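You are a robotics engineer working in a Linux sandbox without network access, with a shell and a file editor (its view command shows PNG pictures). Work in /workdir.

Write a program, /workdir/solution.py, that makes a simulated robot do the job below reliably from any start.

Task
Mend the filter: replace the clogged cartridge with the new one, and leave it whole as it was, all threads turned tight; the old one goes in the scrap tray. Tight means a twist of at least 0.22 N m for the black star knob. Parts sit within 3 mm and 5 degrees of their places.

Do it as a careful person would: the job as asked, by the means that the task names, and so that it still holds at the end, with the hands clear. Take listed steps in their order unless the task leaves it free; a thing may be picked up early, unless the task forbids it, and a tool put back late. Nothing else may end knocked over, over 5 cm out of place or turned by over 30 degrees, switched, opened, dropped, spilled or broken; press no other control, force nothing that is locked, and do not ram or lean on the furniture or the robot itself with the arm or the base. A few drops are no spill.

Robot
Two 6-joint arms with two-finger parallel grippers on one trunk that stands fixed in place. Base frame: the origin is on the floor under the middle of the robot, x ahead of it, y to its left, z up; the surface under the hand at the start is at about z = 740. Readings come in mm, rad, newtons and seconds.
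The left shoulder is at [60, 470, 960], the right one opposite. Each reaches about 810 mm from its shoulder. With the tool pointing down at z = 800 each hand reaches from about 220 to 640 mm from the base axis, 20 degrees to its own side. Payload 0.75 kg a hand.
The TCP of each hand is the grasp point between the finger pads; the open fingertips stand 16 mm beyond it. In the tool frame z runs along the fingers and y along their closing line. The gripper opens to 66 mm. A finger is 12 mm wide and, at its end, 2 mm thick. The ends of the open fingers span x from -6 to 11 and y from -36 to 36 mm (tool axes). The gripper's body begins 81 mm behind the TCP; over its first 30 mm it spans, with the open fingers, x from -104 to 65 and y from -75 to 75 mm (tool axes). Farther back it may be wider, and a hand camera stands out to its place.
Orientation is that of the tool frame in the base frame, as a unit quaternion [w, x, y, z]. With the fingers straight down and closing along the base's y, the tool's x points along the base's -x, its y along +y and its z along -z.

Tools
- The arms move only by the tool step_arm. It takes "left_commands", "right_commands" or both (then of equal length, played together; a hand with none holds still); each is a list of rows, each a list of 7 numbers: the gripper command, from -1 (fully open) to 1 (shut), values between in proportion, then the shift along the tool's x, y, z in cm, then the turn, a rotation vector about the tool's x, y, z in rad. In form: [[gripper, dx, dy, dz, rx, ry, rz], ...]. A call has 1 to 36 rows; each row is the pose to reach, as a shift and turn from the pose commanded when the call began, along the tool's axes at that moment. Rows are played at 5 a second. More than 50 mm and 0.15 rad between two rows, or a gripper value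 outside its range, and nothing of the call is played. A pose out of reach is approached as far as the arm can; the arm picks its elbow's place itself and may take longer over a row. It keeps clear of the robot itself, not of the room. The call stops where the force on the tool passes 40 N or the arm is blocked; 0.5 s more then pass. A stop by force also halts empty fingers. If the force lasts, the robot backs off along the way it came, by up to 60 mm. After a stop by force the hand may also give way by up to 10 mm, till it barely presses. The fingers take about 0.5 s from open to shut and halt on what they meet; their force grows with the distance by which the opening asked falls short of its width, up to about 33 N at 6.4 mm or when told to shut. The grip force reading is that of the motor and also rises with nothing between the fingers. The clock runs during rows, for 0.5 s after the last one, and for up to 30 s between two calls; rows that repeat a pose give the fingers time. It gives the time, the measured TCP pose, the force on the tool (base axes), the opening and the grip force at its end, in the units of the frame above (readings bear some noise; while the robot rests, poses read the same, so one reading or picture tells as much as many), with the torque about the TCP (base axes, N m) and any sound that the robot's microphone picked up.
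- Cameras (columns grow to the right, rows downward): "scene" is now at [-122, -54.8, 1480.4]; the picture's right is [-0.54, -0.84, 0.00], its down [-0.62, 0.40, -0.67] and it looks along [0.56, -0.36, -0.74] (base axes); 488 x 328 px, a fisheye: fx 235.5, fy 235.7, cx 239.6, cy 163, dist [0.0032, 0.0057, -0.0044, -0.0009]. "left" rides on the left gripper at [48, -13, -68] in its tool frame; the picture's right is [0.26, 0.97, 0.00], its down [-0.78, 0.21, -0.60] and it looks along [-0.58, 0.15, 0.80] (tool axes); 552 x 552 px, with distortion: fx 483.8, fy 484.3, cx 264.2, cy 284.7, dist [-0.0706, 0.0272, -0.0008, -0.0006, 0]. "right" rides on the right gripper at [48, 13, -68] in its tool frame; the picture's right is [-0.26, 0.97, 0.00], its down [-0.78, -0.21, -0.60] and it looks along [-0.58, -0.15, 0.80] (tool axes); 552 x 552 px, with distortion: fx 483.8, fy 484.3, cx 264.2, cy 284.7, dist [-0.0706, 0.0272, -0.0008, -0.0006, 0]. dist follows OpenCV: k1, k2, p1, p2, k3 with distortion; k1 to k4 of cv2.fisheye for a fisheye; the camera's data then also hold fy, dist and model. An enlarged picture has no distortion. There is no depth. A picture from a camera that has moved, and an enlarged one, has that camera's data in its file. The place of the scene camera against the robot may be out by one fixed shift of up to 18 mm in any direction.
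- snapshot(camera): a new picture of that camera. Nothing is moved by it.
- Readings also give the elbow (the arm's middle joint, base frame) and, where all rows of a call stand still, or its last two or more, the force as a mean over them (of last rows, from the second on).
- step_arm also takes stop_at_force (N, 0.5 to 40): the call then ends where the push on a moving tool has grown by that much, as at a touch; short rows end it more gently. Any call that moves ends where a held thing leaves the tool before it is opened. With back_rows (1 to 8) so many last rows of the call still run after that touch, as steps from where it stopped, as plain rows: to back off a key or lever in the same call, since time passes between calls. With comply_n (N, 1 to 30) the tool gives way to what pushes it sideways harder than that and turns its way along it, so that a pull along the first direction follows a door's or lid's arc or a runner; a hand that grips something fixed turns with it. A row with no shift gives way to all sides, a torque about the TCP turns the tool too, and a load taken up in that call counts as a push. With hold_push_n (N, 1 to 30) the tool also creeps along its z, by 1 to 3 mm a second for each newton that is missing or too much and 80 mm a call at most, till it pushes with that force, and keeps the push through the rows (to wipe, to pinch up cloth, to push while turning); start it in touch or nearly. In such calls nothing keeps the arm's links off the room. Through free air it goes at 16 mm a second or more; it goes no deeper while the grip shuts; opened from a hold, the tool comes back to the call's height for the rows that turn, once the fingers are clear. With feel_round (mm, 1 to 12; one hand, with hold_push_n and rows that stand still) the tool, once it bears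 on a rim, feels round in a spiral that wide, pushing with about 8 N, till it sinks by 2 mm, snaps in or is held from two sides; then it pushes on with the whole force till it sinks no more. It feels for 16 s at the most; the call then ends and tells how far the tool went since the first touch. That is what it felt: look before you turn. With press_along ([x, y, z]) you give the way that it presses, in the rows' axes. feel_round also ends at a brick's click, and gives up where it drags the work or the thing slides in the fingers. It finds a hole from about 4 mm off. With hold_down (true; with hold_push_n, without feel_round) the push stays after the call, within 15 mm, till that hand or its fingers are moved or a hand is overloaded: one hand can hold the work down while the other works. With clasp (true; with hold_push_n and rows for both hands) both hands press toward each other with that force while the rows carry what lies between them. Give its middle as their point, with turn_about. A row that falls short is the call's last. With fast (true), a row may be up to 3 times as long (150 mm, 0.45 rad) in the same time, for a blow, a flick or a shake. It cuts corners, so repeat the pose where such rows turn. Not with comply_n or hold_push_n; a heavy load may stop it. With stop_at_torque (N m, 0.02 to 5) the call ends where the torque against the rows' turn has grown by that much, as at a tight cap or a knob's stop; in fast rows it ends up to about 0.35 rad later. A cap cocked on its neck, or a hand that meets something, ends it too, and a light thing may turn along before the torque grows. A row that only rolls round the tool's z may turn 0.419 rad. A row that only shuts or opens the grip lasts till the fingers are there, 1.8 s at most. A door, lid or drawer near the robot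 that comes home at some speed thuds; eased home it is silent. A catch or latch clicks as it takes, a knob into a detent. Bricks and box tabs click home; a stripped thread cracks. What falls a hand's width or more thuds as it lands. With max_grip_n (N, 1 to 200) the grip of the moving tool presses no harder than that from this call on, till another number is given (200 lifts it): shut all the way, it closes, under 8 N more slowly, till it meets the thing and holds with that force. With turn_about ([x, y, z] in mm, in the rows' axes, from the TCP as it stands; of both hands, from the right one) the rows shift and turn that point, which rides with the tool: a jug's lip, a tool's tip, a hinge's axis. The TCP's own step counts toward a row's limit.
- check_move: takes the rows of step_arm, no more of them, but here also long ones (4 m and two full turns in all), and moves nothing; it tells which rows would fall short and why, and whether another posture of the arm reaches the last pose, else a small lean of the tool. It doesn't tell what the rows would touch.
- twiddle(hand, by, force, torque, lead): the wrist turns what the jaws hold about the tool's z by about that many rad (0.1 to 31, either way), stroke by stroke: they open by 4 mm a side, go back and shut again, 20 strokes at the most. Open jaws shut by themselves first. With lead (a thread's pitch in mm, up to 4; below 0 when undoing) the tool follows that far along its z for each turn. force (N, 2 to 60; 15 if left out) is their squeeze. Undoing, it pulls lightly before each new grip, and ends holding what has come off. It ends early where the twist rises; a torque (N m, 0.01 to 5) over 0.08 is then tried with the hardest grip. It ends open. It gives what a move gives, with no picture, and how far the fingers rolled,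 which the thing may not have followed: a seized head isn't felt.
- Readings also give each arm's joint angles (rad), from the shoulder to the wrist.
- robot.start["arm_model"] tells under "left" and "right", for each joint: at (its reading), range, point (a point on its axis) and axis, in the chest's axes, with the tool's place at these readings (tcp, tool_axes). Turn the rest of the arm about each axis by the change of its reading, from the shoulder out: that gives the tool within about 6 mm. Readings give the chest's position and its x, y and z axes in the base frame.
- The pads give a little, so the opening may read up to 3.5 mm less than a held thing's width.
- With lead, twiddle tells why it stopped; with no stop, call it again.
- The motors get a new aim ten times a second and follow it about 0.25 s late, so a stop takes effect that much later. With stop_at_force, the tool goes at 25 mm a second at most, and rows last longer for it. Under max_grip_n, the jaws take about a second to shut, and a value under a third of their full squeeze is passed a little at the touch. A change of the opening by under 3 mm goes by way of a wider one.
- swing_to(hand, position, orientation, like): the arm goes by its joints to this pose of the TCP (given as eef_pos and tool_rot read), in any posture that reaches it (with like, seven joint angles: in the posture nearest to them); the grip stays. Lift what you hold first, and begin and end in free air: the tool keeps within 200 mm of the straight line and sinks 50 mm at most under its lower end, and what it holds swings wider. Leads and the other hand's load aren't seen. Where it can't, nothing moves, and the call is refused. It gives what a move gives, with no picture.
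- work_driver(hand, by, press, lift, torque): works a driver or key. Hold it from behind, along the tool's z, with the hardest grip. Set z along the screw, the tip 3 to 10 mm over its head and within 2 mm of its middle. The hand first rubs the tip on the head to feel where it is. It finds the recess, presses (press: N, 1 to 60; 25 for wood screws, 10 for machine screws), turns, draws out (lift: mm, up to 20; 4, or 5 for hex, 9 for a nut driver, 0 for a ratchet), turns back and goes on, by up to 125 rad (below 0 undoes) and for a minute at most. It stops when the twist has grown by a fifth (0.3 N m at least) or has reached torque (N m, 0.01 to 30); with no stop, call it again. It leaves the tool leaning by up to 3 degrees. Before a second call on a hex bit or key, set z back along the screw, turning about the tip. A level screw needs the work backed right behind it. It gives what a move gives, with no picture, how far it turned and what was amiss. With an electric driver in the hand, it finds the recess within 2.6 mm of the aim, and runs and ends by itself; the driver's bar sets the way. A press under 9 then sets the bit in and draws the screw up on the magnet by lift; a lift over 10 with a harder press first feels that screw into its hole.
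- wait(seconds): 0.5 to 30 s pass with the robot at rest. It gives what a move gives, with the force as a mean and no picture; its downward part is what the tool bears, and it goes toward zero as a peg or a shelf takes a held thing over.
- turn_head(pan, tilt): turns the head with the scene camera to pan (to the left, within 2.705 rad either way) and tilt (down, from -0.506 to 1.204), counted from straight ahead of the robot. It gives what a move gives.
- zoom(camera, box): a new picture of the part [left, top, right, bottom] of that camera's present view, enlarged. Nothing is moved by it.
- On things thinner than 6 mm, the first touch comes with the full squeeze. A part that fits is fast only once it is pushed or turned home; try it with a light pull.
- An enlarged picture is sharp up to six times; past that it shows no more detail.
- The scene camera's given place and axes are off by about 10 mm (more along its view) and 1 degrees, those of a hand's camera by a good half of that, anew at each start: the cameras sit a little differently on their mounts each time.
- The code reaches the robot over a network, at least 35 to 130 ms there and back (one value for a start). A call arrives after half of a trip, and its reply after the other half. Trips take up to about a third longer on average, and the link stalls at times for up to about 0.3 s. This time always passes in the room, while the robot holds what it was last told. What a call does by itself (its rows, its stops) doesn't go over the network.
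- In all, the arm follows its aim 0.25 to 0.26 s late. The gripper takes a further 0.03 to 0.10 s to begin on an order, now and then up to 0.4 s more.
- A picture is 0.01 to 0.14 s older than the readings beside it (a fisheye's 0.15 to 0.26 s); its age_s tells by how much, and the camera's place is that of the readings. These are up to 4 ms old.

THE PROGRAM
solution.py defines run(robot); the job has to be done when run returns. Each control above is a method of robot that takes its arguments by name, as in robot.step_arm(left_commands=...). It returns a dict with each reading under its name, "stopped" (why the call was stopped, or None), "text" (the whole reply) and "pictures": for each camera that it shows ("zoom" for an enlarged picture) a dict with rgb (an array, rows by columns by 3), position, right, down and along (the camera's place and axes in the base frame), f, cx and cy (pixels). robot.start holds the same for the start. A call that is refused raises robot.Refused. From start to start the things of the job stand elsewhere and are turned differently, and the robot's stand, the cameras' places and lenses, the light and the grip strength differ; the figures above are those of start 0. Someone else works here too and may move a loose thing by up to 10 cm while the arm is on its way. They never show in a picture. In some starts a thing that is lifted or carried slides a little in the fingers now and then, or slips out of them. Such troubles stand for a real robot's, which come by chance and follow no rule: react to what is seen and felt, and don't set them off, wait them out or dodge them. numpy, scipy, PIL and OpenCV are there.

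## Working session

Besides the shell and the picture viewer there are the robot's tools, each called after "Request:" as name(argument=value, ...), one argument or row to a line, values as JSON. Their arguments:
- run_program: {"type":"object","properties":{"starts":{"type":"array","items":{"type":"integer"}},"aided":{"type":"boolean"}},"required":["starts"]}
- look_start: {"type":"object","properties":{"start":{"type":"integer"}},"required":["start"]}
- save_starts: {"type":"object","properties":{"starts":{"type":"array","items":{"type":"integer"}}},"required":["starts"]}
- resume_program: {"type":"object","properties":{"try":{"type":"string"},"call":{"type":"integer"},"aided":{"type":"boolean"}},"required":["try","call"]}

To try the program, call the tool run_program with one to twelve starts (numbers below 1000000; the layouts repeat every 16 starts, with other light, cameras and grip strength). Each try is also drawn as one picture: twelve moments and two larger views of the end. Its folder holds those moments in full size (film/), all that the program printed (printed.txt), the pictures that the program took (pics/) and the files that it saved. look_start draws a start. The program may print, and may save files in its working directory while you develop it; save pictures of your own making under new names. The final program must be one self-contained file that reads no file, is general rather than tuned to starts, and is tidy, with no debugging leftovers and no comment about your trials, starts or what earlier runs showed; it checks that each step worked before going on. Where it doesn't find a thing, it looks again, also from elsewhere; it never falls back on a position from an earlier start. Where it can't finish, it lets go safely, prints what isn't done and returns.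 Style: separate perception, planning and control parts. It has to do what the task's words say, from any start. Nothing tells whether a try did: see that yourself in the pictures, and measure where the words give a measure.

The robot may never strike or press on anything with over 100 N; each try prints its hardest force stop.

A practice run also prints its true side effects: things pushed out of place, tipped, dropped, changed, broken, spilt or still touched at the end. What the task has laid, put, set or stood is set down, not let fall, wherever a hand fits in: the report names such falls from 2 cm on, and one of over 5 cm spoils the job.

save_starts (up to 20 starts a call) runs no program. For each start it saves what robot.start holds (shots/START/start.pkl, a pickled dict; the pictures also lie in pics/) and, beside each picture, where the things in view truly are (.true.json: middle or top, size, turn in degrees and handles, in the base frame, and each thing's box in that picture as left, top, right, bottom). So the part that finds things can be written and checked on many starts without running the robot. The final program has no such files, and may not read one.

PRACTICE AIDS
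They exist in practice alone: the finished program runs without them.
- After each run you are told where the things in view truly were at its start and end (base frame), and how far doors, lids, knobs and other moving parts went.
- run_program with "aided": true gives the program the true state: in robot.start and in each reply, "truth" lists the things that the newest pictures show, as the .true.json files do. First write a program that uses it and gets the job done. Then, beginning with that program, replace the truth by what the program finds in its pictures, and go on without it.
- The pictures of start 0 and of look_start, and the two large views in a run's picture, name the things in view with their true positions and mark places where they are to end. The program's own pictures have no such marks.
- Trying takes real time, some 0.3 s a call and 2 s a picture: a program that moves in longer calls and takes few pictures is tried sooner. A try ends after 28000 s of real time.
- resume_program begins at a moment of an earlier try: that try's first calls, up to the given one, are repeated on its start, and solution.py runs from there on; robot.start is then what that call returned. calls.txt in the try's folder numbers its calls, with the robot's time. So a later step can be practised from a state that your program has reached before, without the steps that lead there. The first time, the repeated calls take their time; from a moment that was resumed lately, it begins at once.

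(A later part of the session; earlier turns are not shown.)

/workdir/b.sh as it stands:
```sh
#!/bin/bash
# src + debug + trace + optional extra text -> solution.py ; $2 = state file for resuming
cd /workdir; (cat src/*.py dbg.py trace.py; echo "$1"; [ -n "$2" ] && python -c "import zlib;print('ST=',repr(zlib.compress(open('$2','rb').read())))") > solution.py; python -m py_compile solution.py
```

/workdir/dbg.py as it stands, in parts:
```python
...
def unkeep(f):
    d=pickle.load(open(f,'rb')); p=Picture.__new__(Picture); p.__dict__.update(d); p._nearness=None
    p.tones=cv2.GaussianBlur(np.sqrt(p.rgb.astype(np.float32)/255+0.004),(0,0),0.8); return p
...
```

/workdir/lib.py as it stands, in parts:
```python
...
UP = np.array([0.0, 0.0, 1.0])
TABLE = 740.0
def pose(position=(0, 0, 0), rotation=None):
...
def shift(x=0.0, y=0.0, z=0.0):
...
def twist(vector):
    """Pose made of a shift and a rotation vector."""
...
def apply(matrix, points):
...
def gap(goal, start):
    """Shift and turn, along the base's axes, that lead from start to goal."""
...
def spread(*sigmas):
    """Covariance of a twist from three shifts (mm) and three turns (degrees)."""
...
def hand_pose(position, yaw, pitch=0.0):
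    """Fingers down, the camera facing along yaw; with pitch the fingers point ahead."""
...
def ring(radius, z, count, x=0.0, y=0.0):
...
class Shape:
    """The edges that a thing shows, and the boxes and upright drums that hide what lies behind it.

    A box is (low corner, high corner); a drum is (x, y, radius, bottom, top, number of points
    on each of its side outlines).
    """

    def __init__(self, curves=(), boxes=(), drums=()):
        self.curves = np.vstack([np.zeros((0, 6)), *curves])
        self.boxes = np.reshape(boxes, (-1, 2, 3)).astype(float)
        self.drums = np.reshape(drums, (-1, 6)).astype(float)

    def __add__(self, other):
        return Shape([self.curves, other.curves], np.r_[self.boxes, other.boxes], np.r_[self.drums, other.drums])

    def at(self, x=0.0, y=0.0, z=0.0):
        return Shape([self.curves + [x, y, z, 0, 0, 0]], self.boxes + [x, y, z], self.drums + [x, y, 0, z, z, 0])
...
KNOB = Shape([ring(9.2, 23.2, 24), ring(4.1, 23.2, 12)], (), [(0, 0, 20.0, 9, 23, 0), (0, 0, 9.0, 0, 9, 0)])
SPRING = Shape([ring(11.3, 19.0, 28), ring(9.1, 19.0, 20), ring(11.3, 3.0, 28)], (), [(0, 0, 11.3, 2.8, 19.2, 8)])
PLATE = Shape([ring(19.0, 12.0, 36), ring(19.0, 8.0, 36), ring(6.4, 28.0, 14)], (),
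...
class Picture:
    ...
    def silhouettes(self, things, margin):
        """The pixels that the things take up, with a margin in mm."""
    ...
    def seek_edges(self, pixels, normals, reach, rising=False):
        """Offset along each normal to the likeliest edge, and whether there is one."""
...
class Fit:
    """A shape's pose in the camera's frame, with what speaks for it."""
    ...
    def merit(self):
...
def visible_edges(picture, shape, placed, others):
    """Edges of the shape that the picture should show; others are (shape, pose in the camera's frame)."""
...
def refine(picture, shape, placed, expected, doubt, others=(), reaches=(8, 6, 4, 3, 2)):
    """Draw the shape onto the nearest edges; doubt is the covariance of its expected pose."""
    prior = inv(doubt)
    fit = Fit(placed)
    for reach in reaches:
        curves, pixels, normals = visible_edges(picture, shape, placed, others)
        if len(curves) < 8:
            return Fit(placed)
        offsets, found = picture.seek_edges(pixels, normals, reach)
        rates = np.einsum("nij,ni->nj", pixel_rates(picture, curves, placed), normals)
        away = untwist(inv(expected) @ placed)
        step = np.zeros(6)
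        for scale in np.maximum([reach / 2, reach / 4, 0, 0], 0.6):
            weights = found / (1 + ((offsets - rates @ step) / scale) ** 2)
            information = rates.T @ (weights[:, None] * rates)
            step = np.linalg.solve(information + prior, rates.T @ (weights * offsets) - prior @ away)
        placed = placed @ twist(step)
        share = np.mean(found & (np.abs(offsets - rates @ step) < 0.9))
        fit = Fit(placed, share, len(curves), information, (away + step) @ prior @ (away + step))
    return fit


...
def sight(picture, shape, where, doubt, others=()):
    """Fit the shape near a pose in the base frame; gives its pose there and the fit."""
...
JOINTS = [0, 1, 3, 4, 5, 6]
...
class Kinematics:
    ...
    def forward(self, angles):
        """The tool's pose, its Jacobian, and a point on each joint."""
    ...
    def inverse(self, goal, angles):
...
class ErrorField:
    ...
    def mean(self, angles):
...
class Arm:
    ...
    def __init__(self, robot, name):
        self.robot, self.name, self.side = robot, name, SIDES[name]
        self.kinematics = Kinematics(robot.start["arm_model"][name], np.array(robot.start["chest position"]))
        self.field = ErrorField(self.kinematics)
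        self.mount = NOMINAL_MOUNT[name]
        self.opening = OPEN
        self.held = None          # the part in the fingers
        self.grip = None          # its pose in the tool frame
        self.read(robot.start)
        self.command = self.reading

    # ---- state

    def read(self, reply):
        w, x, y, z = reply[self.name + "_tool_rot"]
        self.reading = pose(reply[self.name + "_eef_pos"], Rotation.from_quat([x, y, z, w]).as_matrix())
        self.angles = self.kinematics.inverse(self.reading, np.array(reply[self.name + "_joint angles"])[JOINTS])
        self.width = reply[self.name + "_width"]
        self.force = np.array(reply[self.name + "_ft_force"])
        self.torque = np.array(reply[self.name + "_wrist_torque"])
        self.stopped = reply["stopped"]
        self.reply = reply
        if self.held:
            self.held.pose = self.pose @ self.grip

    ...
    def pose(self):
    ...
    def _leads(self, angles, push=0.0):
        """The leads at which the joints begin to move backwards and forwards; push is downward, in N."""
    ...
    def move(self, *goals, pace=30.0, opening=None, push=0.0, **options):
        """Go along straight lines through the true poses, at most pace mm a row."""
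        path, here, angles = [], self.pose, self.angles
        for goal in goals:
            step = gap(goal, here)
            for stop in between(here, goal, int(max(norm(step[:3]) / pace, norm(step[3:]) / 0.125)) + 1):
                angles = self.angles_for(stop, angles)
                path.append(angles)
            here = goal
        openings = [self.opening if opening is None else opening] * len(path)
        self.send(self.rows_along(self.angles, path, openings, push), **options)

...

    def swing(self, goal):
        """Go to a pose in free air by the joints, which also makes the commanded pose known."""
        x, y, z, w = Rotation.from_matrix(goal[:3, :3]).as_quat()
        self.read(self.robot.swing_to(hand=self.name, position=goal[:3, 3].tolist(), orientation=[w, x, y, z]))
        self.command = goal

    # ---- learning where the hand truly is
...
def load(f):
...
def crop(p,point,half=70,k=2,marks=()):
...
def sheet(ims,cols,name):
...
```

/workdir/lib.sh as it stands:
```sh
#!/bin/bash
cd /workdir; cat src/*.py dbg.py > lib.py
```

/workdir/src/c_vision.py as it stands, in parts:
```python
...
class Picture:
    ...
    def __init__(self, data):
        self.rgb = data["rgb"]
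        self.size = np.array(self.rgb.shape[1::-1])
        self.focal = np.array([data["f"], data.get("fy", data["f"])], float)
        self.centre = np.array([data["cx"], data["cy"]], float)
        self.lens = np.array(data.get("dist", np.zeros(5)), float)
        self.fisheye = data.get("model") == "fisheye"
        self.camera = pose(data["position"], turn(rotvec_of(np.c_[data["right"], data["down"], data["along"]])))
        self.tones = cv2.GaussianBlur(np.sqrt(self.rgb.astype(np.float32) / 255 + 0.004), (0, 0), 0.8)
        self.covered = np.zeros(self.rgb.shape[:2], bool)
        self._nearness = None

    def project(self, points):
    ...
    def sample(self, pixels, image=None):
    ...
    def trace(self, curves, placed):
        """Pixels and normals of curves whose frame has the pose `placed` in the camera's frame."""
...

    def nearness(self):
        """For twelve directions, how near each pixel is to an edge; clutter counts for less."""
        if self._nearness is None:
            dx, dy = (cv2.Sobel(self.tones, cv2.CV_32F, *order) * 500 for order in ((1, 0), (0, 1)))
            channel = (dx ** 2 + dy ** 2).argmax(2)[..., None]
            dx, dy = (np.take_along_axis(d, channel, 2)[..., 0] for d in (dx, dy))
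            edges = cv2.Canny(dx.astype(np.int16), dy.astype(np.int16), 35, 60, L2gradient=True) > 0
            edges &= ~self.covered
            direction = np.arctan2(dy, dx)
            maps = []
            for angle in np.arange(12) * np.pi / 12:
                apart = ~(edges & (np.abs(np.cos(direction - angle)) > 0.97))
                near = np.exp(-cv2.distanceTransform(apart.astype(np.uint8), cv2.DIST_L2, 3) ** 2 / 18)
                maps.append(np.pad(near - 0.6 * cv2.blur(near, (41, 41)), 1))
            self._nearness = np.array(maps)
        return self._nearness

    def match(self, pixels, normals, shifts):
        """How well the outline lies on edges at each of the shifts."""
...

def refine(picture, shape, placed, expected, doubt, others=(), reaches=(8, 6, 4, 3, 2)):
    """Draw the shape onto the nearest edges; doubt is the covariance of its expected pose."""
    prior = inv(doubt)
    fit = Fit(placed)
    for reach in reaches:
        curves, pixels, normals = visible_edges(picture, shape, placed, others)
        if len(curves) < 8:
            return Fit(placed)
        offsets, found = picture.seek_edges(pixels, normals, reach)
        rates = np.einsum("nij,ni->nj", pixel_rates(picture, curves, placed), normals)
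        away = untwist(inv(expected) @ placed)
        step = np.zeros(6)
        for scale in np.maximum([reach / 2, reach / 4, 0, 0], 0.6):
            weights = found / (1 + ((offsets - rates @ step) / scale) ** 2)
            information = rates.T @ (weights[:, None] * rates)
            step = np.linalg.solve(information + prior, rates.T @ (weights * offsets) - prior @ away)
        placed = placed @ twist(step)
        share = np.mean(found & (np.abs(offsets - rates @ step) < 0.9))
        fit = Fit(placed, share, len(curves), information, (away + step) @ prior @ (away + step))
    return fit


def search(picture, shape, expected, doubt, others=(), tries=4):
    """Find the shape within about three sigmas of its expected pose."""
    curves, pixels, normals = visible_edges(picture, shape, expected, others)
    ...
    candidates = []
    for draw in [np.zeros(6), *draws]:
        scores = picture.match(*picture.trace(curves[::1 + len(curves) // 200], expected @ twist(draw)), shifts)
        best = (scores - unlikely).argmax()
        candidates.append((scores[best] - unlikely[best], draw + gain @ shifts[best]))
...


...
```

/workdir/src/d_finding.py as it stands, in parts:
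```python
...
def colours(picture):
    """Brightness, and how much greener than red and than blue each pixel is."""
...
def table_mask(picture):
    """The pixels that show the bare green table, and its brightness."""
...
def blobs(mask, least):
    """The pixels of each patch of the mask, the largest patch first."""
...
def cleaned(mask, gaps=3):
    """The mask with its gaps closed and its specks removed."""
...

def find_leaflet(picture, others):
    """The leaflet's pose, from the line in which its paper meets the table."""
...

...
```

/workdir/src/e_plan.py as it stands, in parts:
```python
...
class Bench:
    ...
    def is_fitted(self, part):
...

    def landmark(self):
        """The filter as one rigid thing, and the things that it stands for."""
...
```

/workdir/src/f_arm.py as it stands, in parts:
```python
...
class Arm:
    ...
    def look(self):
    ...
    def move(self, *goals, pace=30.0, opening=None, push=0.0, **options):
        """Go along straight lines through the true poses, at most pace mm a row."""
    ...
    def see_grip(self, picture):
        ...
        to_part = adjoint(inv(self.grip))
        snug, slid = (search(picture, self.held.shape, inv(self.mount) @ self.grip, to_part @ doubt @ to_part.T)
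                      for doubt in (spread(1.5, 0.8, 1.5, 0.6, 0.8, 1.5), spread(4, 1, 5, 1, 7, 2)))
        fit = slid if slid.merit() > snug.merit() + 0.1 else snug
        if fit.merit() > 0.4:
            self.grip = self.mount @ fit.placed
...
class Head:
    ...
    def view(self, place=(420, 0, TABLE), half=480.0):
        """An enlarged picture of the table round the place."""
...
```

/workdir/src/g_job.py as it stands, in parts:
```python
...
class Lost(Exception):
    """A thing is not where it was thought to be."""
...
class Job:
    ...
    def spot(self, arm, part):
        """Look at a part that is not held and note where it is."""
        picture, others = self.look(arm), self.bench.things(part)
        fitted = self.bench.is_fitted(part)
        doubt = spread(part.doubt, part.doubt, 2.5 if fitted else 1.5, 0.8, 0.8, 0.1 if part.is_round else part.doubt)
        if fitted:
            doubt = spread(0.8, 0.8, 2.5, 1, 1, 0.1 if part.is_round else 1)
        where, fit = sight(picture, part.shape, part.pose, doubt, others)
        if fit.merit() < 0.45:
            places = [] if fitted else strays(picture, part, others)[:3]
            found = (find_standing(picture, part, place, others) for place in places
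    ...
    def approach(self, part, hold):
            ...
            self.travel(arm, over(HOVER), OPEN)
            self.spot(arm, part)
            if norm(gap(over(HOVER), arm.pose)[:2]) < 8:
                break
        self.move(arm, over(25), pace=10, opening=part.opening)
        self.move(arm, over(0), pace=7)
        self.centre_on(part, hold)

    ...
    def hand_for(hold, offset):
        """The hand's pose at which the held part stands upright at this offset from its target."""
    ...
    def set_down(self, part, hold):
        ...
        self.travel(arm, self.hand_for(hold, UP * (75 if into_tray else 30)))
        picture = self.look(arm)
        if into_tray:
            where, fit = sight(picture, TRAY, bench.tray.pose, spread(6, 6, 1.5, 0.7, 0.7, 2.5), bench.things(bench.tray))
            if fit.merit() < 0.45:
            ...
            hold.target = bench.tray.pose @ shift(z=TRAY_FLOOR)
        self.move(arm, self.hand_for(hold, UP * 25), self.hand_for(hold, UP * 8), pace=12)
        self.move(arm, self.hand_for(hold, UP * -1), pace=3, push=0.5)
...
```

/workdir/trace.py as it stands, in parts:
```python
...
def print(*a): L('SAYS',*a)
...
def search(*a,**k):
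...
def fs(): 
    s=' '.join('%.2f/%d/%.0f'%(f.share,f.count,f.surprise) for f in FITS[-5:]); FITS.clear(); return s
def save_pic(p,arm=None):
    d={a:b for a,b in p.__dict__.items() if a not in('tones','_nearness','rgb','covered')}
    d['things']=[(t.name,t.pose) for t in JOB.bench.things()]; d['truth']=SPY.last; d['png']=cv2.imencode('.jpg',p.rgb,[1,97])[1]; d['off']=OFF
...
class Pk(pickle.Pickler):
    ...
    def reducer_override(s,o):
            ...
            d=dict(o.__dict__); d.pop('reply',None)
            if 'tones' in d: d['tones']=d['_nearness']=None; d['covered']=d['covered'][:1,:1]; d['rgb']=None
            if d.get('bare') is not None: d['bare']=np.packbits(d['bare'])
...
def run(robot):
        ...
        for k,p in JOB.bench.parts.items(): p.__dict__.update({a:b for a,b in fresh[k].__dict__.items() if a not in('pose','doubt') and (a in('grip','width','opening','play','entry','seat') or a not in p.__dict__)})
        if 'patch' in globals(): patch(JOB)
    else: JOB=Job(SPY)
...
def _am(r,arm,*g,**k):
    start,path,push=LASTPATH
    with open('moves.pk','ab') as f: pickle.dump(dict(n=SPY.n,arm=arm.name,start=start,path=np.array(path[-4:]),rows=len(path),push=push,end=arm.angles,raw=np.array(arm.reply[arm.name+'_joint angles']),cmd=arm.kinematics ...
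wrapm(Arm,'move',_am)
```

```bash
cd /workdir; python - <<'EOF'
import re
def sub(f,a,b,n=1):
    s=open(f).read(); assert s.count(a)>=1,(f,a); open(f,'w').write(s.replace(a,b) if n==0 else s.replace(a,b,n))
f='src/f_arm.py'
sub(f,'''        self.command = self.reading

    # ---- state''','''        self.command = self.reading
        self.adrift = True        # whether the commanded pose is only roughly known

    # ---- state''')
sub(f,'''        self.angles = self.kinematics.inverse(self.reading, np.array(reply[self.name + "_joint angles"])[JOINTS])
''','''        self.joints = list(reply[self.name + "_joint angles"])
        self.angles = self.kinematics.inverse(self.reading, np.array(self.joints)[JOINTS])
''')
sub(f,'''        self.reply = reply
''','')
sub(f,'''                self.command = self.reading
                return''','''                self.command, self.adrift = self.reading, True
                return''')
sub(f,'''        path, here, angles = [], self.pose, self.angles
''','''        if self.adrift:
            self.swing(self.kinematics.forward(self.angles + self._leads(self.angles).mean(0))[0], like=self.joints)
        path, here, angles = [], self.pose, self.angles
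''')
sub(f,'''    def swing(self, goal):
        """Go to a pose in free air by the joints, which also makes the commanded pose known."""''','''    def swing(self, goal, **options):
        """Go to a pose by the joints, which also makes the commanded pose known."""''')
sub(f,'''        self.read(self.robot.swing_to(hand=self.name, position=goal[:3, 3].tolist(), orientation=[w, x, y, z]))
        self.command = goal
''','''        self.read(self.robot.swing_to(hand=self.name, position=goal[:3, 3].tolist(), orientation=[w, x, y, z],
                                      **options))
        self.command, self.adrift = goal, bool(self.stopped)
''')
f='src/b_shapes.py'
sub(f,'''    on each of its side outlines).
    """

    def __init__(self, curves=(), boxes=(), drums=()):
''','''    on each of its side outlines). The curves of a shiny shape have their bright side on the left.
    """

    def __init__(self, curves=(), boxes=(), drums=(), shiny=False):
        self.shiny = shiny
''')
sub(f,'''SPRING = Shape([ring(11.3, 19.0, 28), ring(9.1, 19.0, 20), ring(11.3, 3.0, 28)], (), [(0, 0, 11.3, 2.8, 19.2, 8)])''',
'''SPRING = Shape([ring(10.4, 20.8, 30), ring(9.15, 20.8, 30) * [1, 1, 1, -1, -1, -1]], (), [(0, 0, 11.3, 0, 21, 0)],
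               shiny=True)''')
f='src/c_vision.py'
sub(f,'picture.seek_edges(pixels, normals, reach)\n','picture.seek_edges(pixels, normals, reach, shape.shiny)\n')
sub('trace.py',"raw=np.array(arm.reply[arm.name+'_joint angles']),","")
sub('trace.py',"        if 'patch' in globals()","        for a in JOB.arms: a.__dict__.setdefault('adrift',True); a.read(robot.start)\n        if 'patch' in globals()")
EOF
./lib.sh; cat > t7.py <<'EOF'
from lib import *
import sys
for s in (0,1,2,3,4,6,11,13):
    out=[]
    for l in open(f'runs/023_start{s}/log.txt'):
        if 'spot spring' in l or ' grip ' in l and ' w 21.' in l:
            n=int(l.split()[0]); p=load(f'runs/023_start{s}/p{n:04d}.pkl'); t=[t for t in p.truth if t['name']=='filter spring'][0]
            c=np.array(t['centre'])+p.off-[0,0,11]; rng=np.random.default_rng(n)
            g=c+rng.normal(size=3)*[3,3,3]
            w,f=sight(p,SPRING,pose(g),spread(4,4,4,1,1,.1))
            out.append('%s %.2f%s'%('g' if ' grip ' in l else 's',f.merit(),w[:3,3]-c))
    print(s,*out)
EOF
python t7.py
```

```text
0 s 0.92[-0.1  0.4  0.2] s 0.71[-0.1  1.2 -0.1] g 0.78[ 1.1 -0.2  0.6] s 0.96[ 0.9 -1.4  0.6] s 0.96[ 1.  -1.5  0.3] s 0.78[ 0.8 -1.2  0.1] g 0.79[-0.   0.6  0.8] g 0.79[-0.8  0.6  0.6] s 0.88[-0.5  0.4  0.2]
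1 s 0.65[ 0.3  0.2 -1.3] s 0.45[-1.1  0.2  0.9] g 0.52[ 1.  -0.6 -2.1] s 0.67[-0.4  0.3 -1.3] s 0.65[ 0.1 -0.9 -2.5] s 0.62[ 0.1 -0.2 -0.5] g 0.50[ 0.8 -0.2 -2. ] g 0.49[-4.3  3.2  5.1] s 0.65[-0.8  0.4  1.2]
2 s 0.76[-0.2  0.2 -0. ] s 0.56[ 0.3 -0.3 -1. ] g 0.32[-2.1 -0.2 -1.6] s 0.63[-0.9 -0.2 -1.1] s 0.63[-1.   0.1 -1.4] s 0.49[-0.2 -0.9 -2.9] g 0.42[-2.6  3.7  4.1] g 0.47[-0.7  0.4  0.2] s 0.72[-0.1  0.3  0.4]
3 s 0.67[-0.3  0.3  0.3] s 0.48[-0.7 -0.   0.4] s 0.66[-0.6 -3.4 -1.8] s 0.60[-1.1 -3.1 -0.8] s 0.56[-0.1 -3.9 -2.3] g 0.50[-0.5 -0.4 -0.1] g 0.32[ 0.3 -0.8 -1.1] s 0.71[-0.1  0.4  1. ]
4 s 0.95[-0.3  0.2  0.8] s 0.69[-0.2  0.9  0.2] s 0.71[-0.3  0.4  0.3] g 0.75[ 0.  -1.5  1.1] s 0.90[-0.2 -1.4  0.6]
6 s 0.94[-0.1  0.5  0.3] s 0.66[-0.3  0.5  0.4] g 0.77[-0.   1.7 -0.1] s 0.92[-0.2  0.7  0.3] s 0.94[-0.5  0.3  0.6] s 0.76[-0.5  0.7  0. ] g 0.75[-0.  -0.2  1. ] g 0.53[-1.3  0.6 -3.6] g 0.55[-0.6  1.1 -4.4] g 0.51[-0.7  1.1 -7.5]
11 s 0.66[-0.5 -0.   0.7] s 0.54[-1.1  0.3  0.6] g 0.49[  0.4   1.8 -10.3] s 0.58[ 1.6 -2.  -0.1] s 0.61[ 1.8 -1.6  0.6] s 0.48[ 2.7 -3.2 -1.6] s 0.58[ 2.6 -3.1 -1.7] g 0.55[-1.2  0.1  0.1] g 0.53[ 0.7 -0.5 -1.7] g 0.52[ 1.4 -1.4 -3. ] s 0.65[-0.5  0.3  0.4]
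13 s 0.71[-0.3  0.3 -0. ] s 0.52[ 1.1 -0.  -1.9] s 0.57[ 1.6 -0.6 -2.8] g 0.56[ 0.9  2.4 -0.2] s 0.71[ 2.2  2.1 -1.6] s 0.71[ 2.1  2.3 -1.3] s 0.56[ 3.1  1.7 -2.5] g 0.55[ 1.5 -0.2 -2.1] g 0.37[ 0.8 -0.3 -2. ] g 0.47[-2.3  2.7 -1.1] s 0.70[-0.4  0.2 -0.2]
```

```bash
cd /workdir; cat > ed.py <<'EOF'
def sub(f,a,b,n=1):
    f='/workdir/'+f
    s=open(f).read(); assert s.count(a)>=1,(f,a); open(f,'w').write(s.replace(a,b) if n==0 else s.replace(a,b,n))
def between(f,a,b,new):
    """replace from the start of a up to (not including) b"""
    f='/workdir/'+f
    s=open(f).read(); i=s.index(a); j=s.index(b,i+1) if b else len(s); open(f,'w').write(s[:i]+new+s[j:])
EOF
python - <<'EOF'
from ed import *
f='src/b_shapes.py'
sub(f,'''The curves of a shiny shape have their bright side on the left.
    """

    def __init__(self, curves=(), boxes=(), drums=(), shiny=False):
        self.shiny = shiny
''','''With wire, the curves are not edges but bright wires that thick.
    """

    def __init__(self, curves=(), boxes=(), drums=(), wire=0.0):
        self.wire = wire
''')
between(f,'SPRING = ','PLATE = ','SPRING = Shape([ring(9.8, 20.8, 48)], (), [(0, 0, 11.3, 0, 21, 0)], wire=2.0)\n')
f='src/c_vision.py'
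sub(f,'''        offsets, found = picture.seek_edges(pixels, normals, reach, shape.shiny)
''','''        if shape.wire:
            offsets, found = picture.seek_wire(pixels, normals, reach, wire_width(picture, shape, placed))
        else:
            offsets, found = picture.seek_edges(pixels, normals, reach)
''')
sub(f,'''    def nearness(self):''','''    def seek_wire(self, pixels, normals, reach, width):
        """Offset along each normal to the middle of a bright line that wide, and whether there is one."""
        steps = np.arange(-reach, reach + 0.01, 0.25)
        spots = pixels[:, None] + normals[:, None] * steps[:, None]
        strength = self.ridge(spots, normals[:, None], width)
        best = (strength * np.exp(-0.5 * (steps / reach) ** 2)).argmax(1)
        return steps[best], strength[np.arange(len(pixels)), best] > 0.02

    def ridge(self, pixels, normals, width):
        """How much brighter the picture is at the pixels than on both sides of a line that wide."""
        blur = max(round(width / 2.5) / 2, 0.5)
        if blur not in self._blurred:
            self._blurred[blur] = cv2.GaussianBlur(self.tones.mean(2), (0, 0), blur)
        left, middle, right = (self.sample(pixels + side * width * normals, self._blurred[blur])
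                               for side in (-0.6, 0, 0.6))
        return middle - 0.7 * np.maximum(left, right) - 0.3 * np.minimum(left, right)

    def nearness(self):''')
sub(f,'''        self._nearness = None
''','''        self._nearness, self._blurred = None, {}
''')
sub(f,'''def refine(''','''def wire_width(picture, shape, placed):
    return shape.wire * picture.focal[0] / apply(placed, shape.curves[:, :3].mean(0))[2]


def refine(''')
sub(f,'''        scores = picture.match(*picture.trace(curves[::1 + len(curves) // 200], expected @ twist(draw)), shifts)
''','''        pixels, normals = picture.trace(curves[::1 + len(curves) // 200], expected @ twist(draw))
        if shape.wire:
            ridge = picture.ridge(pixels + shifts[:, None], normals, wire_width(picture, shape, expected))
            scores = np.clip(ridge / 0.15, -1, 1).mean(1)
        else:
            scores = picture.match(pixels, normals, shifts)
''')
sub(f,"np.abs(offsets - rates @ step) < 0.9))","np.abs(offsets - rates @ step) < 0.9 + 0.3 * shape.wire))")
sub('dbg.py','p._nearness=None','p._nearness=None; p._blurred={}',0)
sub('trace.py',"not in('tones','_nearness',","not in('tones','_blurred','_nearness',")
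sub('trace.py',"d['tones']=d['_nearness']=None;","d['tones']=d['_nearness']=d['_blurred']=None;")
EOF
./lib.sh; python t7.py
```

```text
0 s 0.98[0.  0.3 0.4] s 0.94[ 0.2  1.3 -0. ] g 0.99[ 0.9 -1.1  1.6] s 1.00[ 1.1 -1.4  0.7] s 1.00[ 1.2 -1.4  0.3] s 0.98[ 0.8 -1.1  0.3] g 0.99[-0.2  0.3  1.3] g 0.99[-0.9  0.3  1.2] s 0.99[-0.4  0.2  0.6]
1 s 0.99[-0.3  0.5  0.3] s 0.88[-0.1 -0.2 -0.3] g 0.90[-0.9  4.8  0.3] s 0.99[-0.7  0.9  0.8] s 0.99[-0.5  0.3  0.4] s 0.87[-0.8 -0.   0.3] g 0.90[-3.6  3.7  0.6] g 0.87[-3.9  3.7  1.2] s 0.98[-0.6  0.4  0.6]
2 s 0.99[-0.1  0.2  0. ] s 0.91[ 0.  -0.3 -0.5] g 0.82[ 0.2  0.1 -1.3] s 1.00[-0.9 -0.1 -0.6] s 1.00[-1.   0.3 -0.3] s 0.87[-1.7  0.4 -0. ] g 0.86[-3.   3.8 -4.7] g 0.73[ 0.1  0.3 -0.4] s 0.99[-0.1  0.3  0.6]
3 s 0.98[-0.2  0.3  0.2] s 0.93[0. 0. 0.] s 0.99[-1.2 -2.8  0.2] s 0.99[-1.5 -2.9  0.7] s 0.89[-1.6 -2.8  0.4] g 0.85[-3.   3.  -0.1] g 0.85[-3.   2.8  0. ] s 0.99[0.1 0.3 0.1]
4 s 1.00[-0.1  0.1  0.8] s 0.94[0.3 1.2 0. ] s 0.88[0.3 0.5 0.1] g 0.97[ 0.1 -1.   0.7] s 1.00[-0.1 -1.4  0.5]
6 s 1.00[-0.1  0.3  0.4] s 0.84[0.1 0.9 0.1] g 0.99[-0.2  1.4  0.5] s 0.98[-0.1  0.7  0.2] s 0.99[-0.5  0.3  0.9] s 0.99[-0.6  0.7  0.2] g 0.84[0.1 0.  1. ] g 0.75[-4.2 -4.5  5.4] g 0.75[-3.4 -2.9  3.9] g 0.72[ 0.8  2.5 -5.5]
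11 s 0.99[-0.4 -0.1  0.5] s 0.87[-0.3 -0.3 -0.2] g 0.91[ 2.  -1.2  1. ] s 0.98[ 1.6 -1.9  0.7] s 0.98[ 2.  -1.7  0.5] s 0.91[ 1.8 -2.3  0.3] s 0.99[ 1.5 -1.9  0.4] g 0.79[-2.7  3.8  0.2] g 0.82[-2.6  3.5 -9.3] g 0.80[-2.   3.9  0.5] s 0.99[-0.4  0.3  0.6]
13 s 0.96[-0.5  0.3  0.8] s 0.89[ 0.1 -0.1 -0.5] s 0.88[ 1.  -0.3 -1.8] g 0.90[1.1 2.5 0.1] s 0.99[ 2.   2.3 -0.5] s 0.97[ 1.9  2.5 -0.3] s 0.99[ 2.   2.3 -0.7] g 0.79[ 1.8  0.2 -6.4] g 0.87[ 0.9 -0.  -1.8] g 0.65[-2.1  2.3 -1.6] s 0.97[ 0.2  0.1 -1.3]
```

```bash
cd /workdir; cat > t8.py <<'EOF'
from lib import *
ims=[]
for s in (1,2,3,11,13):
    for l in [l for l in open(f'runs/023_start{s}/log.txt') if ' grip ' in l and ' w 21.' in l][:2]:
            n=int(l.split()[0]); p=load(f'runs/023_start{s}/p{n:04d}.pkl'); t=[t for t in p.truth if t['name']=='filter spring'][0]
            c=np.array(t['centre'])+p.off-[0,0,11]; rng=np.random.default_rng(n)
            g=c+rng.normal(size=3)*[3,3,3]
            w,f=sight(p,SPRING,pose(g),spread(4,4,4,1,1,.1))
            u=visible_edges(p,SPRING,inv(p.camera)@w,[])[1]
            ims.append(crop(p,c+[0,0,15],half=140,k=1,marks=u))
sheet(ims,5,'tmp/a.png')
EOF
python t8.py
```

```text
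(no output)
```

View /workdir/tmp/a.png

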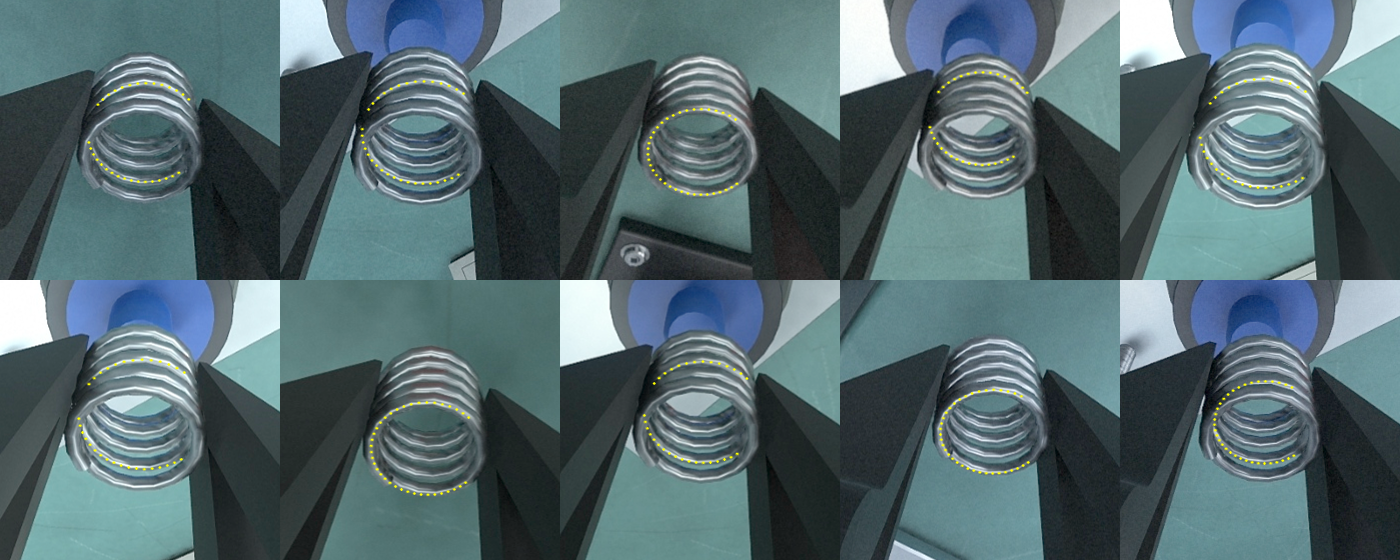

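```bash
cd /workdir; python - <<'EOF'
from ed import *
between('src/b_shapes.py','SPRING = ','PLATE = ','SPRING = Shape([ring(9.8, 20.8, 48), ring(9.8, 1.2, 64)], (), [(0, 0, 10.0, 0, 21, 0)], wire=2.0)\n')
EOF
./lib.sh; python t7.py; python t8.py
```

```text
0 s 0.78[-0.3  0.2  0.6] s 0.82[-0.2  1.2  0.1] g 0.88[1.6 0.6 0.1] s 0.72[ 1.  -1.5  0.9] s 0.74[ 1.2 -1.3  0.3] s 0.81[ 1.4 -0.3 -0.4] g 0.84[0.5 1.1 0.4] g 0.84[ 0.1  1.2 -0. ] s 0.77[-0.6  0.3  0.6]
1 s 0.76[-0.7  0.4  0.7] s 0.80[-0.1 -0.  -0.2] g 0.84[0.1 0.9 0.7] s 0.71[-0.7  1.   0.6] s 0.72[-0.6  0.5  0.7] s 0.75[-0.1 -0.1 -0.4] g 0.78[-0.   0.3 -0.4] g 0.57[ 1.3  0.2 -1.4] s 0.78[-0.9  0.1  0.7]
2 s 0.72[-0.   0.4 -0.1] s 0.77[ 0.1 -0.2 -0.5] g 0.72[ 0.2 -0.  -1.4] s 0.70[-0.9  0.1 -0.4] s 0.71[-0.  -1.6 -2.9] s 0.75[-1.3  0.  -0.6] g 0.56[ 4.4 -3.5 -7.9] g 0.71[-0.1  0.2 -0.5] s 0.77[-0.2  0.2  0.6]
3 s 0.73[-0.5  0.4  0.5] s 0.79[-0.   0.1 -0.1] s 0.74[-1.5 -2.8  0.5] s 0.74[-0.4 -4.7 -1.4] s 0.77[-1.4 -2.9  0.2] g 0.73[ 0.2  0.1 -0.5] g 0.67[  4.4  -1.8 -10.9] s 0.80[-0.2  0.3  0.4]
4 s 0.68[-0.3  0.   0.9] s 0.78[-0.8  1.   0.9] s 0.77[-0.8  0.6  0.6] g 0.76[ 0.3 -0.8  0.4] s 0.62[-0.  -1.1  0.3]
6 s 0.71[-0.   0.   0.5] s 0.70[-0.3  0.6  0.3] g 0.62[ 2.   4.8 -3. ] s 0.64[-0.2  0.6  0.4] s 0.65[-0.7  0.3  0.9] s 0.77[-0.6  0.8  0.1] g 0.66[ 3.4  3.2 -4.3] g 0.51[ 0.4  2.1 -5.1] g 0.65[-3.  -1.7  2.9] g 0.60[ 1.6  3.2 -6.2]
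11 s 0.70[-0.  -0.8 -0.2] s 0.78[-0.1 -0.3 -0.3] g 0.80[ 2.2 -1.4  0.6] s 0.70[ 1.3 -2.1  0.6] s 0.76[ 1.7 -1.8  0.7] s 0.79[ 2.2 -2.3  0. ] s 0.78[ 1.8 -2.1  0.1] g 0.42[  0.8   0.  -12. ] g 0.76[ 0.  -0.1 -0. ] g 0.74[ 0.4  0.4 -0.3] s 0.49[ 1.6 -2.2 11.3]
13 s 0.76[-0.4  0.3  0.4] s 0.80[-0.   0.  -0.4] s 0.81[ 0.  -0.2 -0.9] g 0.81[ 2.   1.8 -1. ] s 0.68[ 1.7  2.3 -0.3] s 0.71[ 1.9  2.6 -0.4] s 0.83[ 2.5  2.1 -1.3] g 0.67[ 5.1 -2.1 -5.4] g 0.57[  4.7  -1.7 -11.7] g 0.46[ 2.9 -1.   6.5] s 0.75[-0.5  0.3  0.1]
```

View /workdir/tmp/a.png

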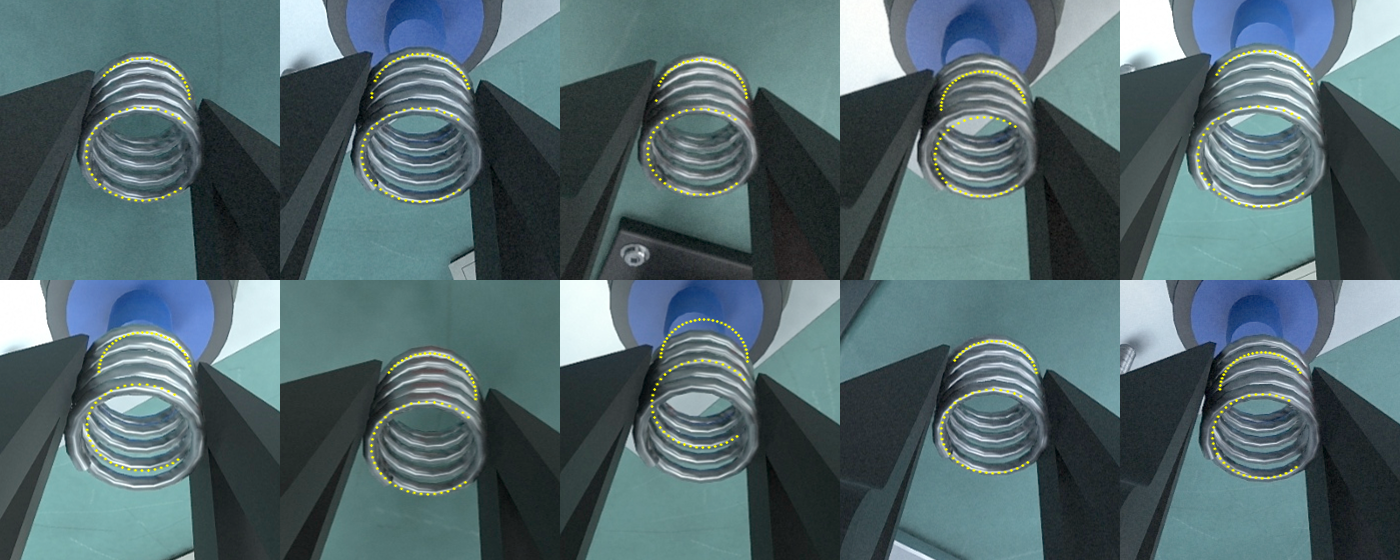

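```bash
cd /workdir; python - <<'EOF'
from ed import *
f='src/f_arm.py'
between(f,'        snug, slid = (','        if fit.merit() > 0.4:','''        doubt = to_part @ spread(1.2, 0.7, 1.2, 0.8, 1.5, 1.5) @ to_part.T
        swung = to_part @ spread(3, 0.8, 3, 1, 8, 2) @ to_part.T
        fit, *slid = (search(picture, self.held.shape, inv(self.mount) @ pose(-drop * self.pose[2, :3]) @ self.grip, how)
                      for drop, how in ((0, doubt), (3, doubt), (6, doubt), (9, doubt), (12, doubt), (3, swung)))
        if max(map(Fit.merit, slid)) > fit.merit() + 0.08:
            fit = max(slid, key=Fit.merit)
''')
f='src/g_job.py'
between(f,'        fitted = self.bench.is_fitted(part)\n        doubt','        if fit.merit() < 0.45:\n            places','''        fitted = self.bench.is_fitted(part)
        doubt = spread(part.doubt, part.doubt, 1.0, 0.8, 0.8, 0.1 if part.is_round else part.doubt)
        if fitted:
            doubt = spread(1.0, 1.0, 2.5, 1, 1, 0.1 if part.is_round else 1)
        where, fit = sight(picture, part.shape, self.bench.settled(part), doubt, others)
''')
sub(f,'''            self.spot(arm, part)
            goal = hand_pose(part.pose[:3, 3] + UP * part.grip, hold.facing, hold.pitch)
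            miss = norm(gap(goal, arm.pose)[:3])
            if miss > 7:
                raise Lost(part, "has been moved")
''','''            before = part.pose
            self.spot(arm, part)
            if norm(gap(part.pose, before)[:2]) > 6:
                raise Lost(part, "has been moved")
            goal = hand_pose(part.pose[:3, 3] + UP * part.grip, hold.facing, hold.pitch)
            miss = norm(gap(goal, arm.pose)[:3])
''')
between(f,'        if into_tray:\n            where, fit','        self.move(arm, self.hand_for(hold, UP * 25)','''        if into_tray and has_left(self.head.view(bench.tray.pose[:3, 3], 250), bench.tray):
            raise Lost(bench.tray, "is not where it was")
''')
sub(f,'''        picture = self.look(arm)
        if into_tray and''','''        self.look(arm)
        if into_tray and''')
f='src/e_plan.py'
sub(f,'''    def landmark(self):''','''    def settled(self, part):
        """The part's pose, set on the table or the seat that it is known to rest on."""
        levels = [TABLE] + [TABLE + part.seat] * (self.is_fitted(part) and not part.aside)
        rises = [level - part.pose[2, 3] for level in levels if abs(level - part.pose[2, 3]) < 3.5]
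        return shift(z=sum(rises)) @ part.pose

    def landmark(self):''')
f='src/d_finding.py'
sub(f,'''def find_leaflet(''','''def has_left(picture, tray):
    """Whether bare table shows where the tray should be, or the tray shows elsewhere."""
    red = cleaned(colours(picture)[1] < -0.06) & ~picture.silhouettes([tray], 14)
    bare = table_mask(picture)[0] & picture.silhouettes([tray], -14)
    return bare.sum() + sum(map(len, blobs(red & picture.silhouettes([tray], 60), 50))) > 0.03 * picture.silhouettes(
        [tray], 0).sum()


def find_leaflet(''')
sub('trace.py',"FITS[-5:]","FITS[-6:]")
EOF
./b.sh ""
```

```text
(no output)
```

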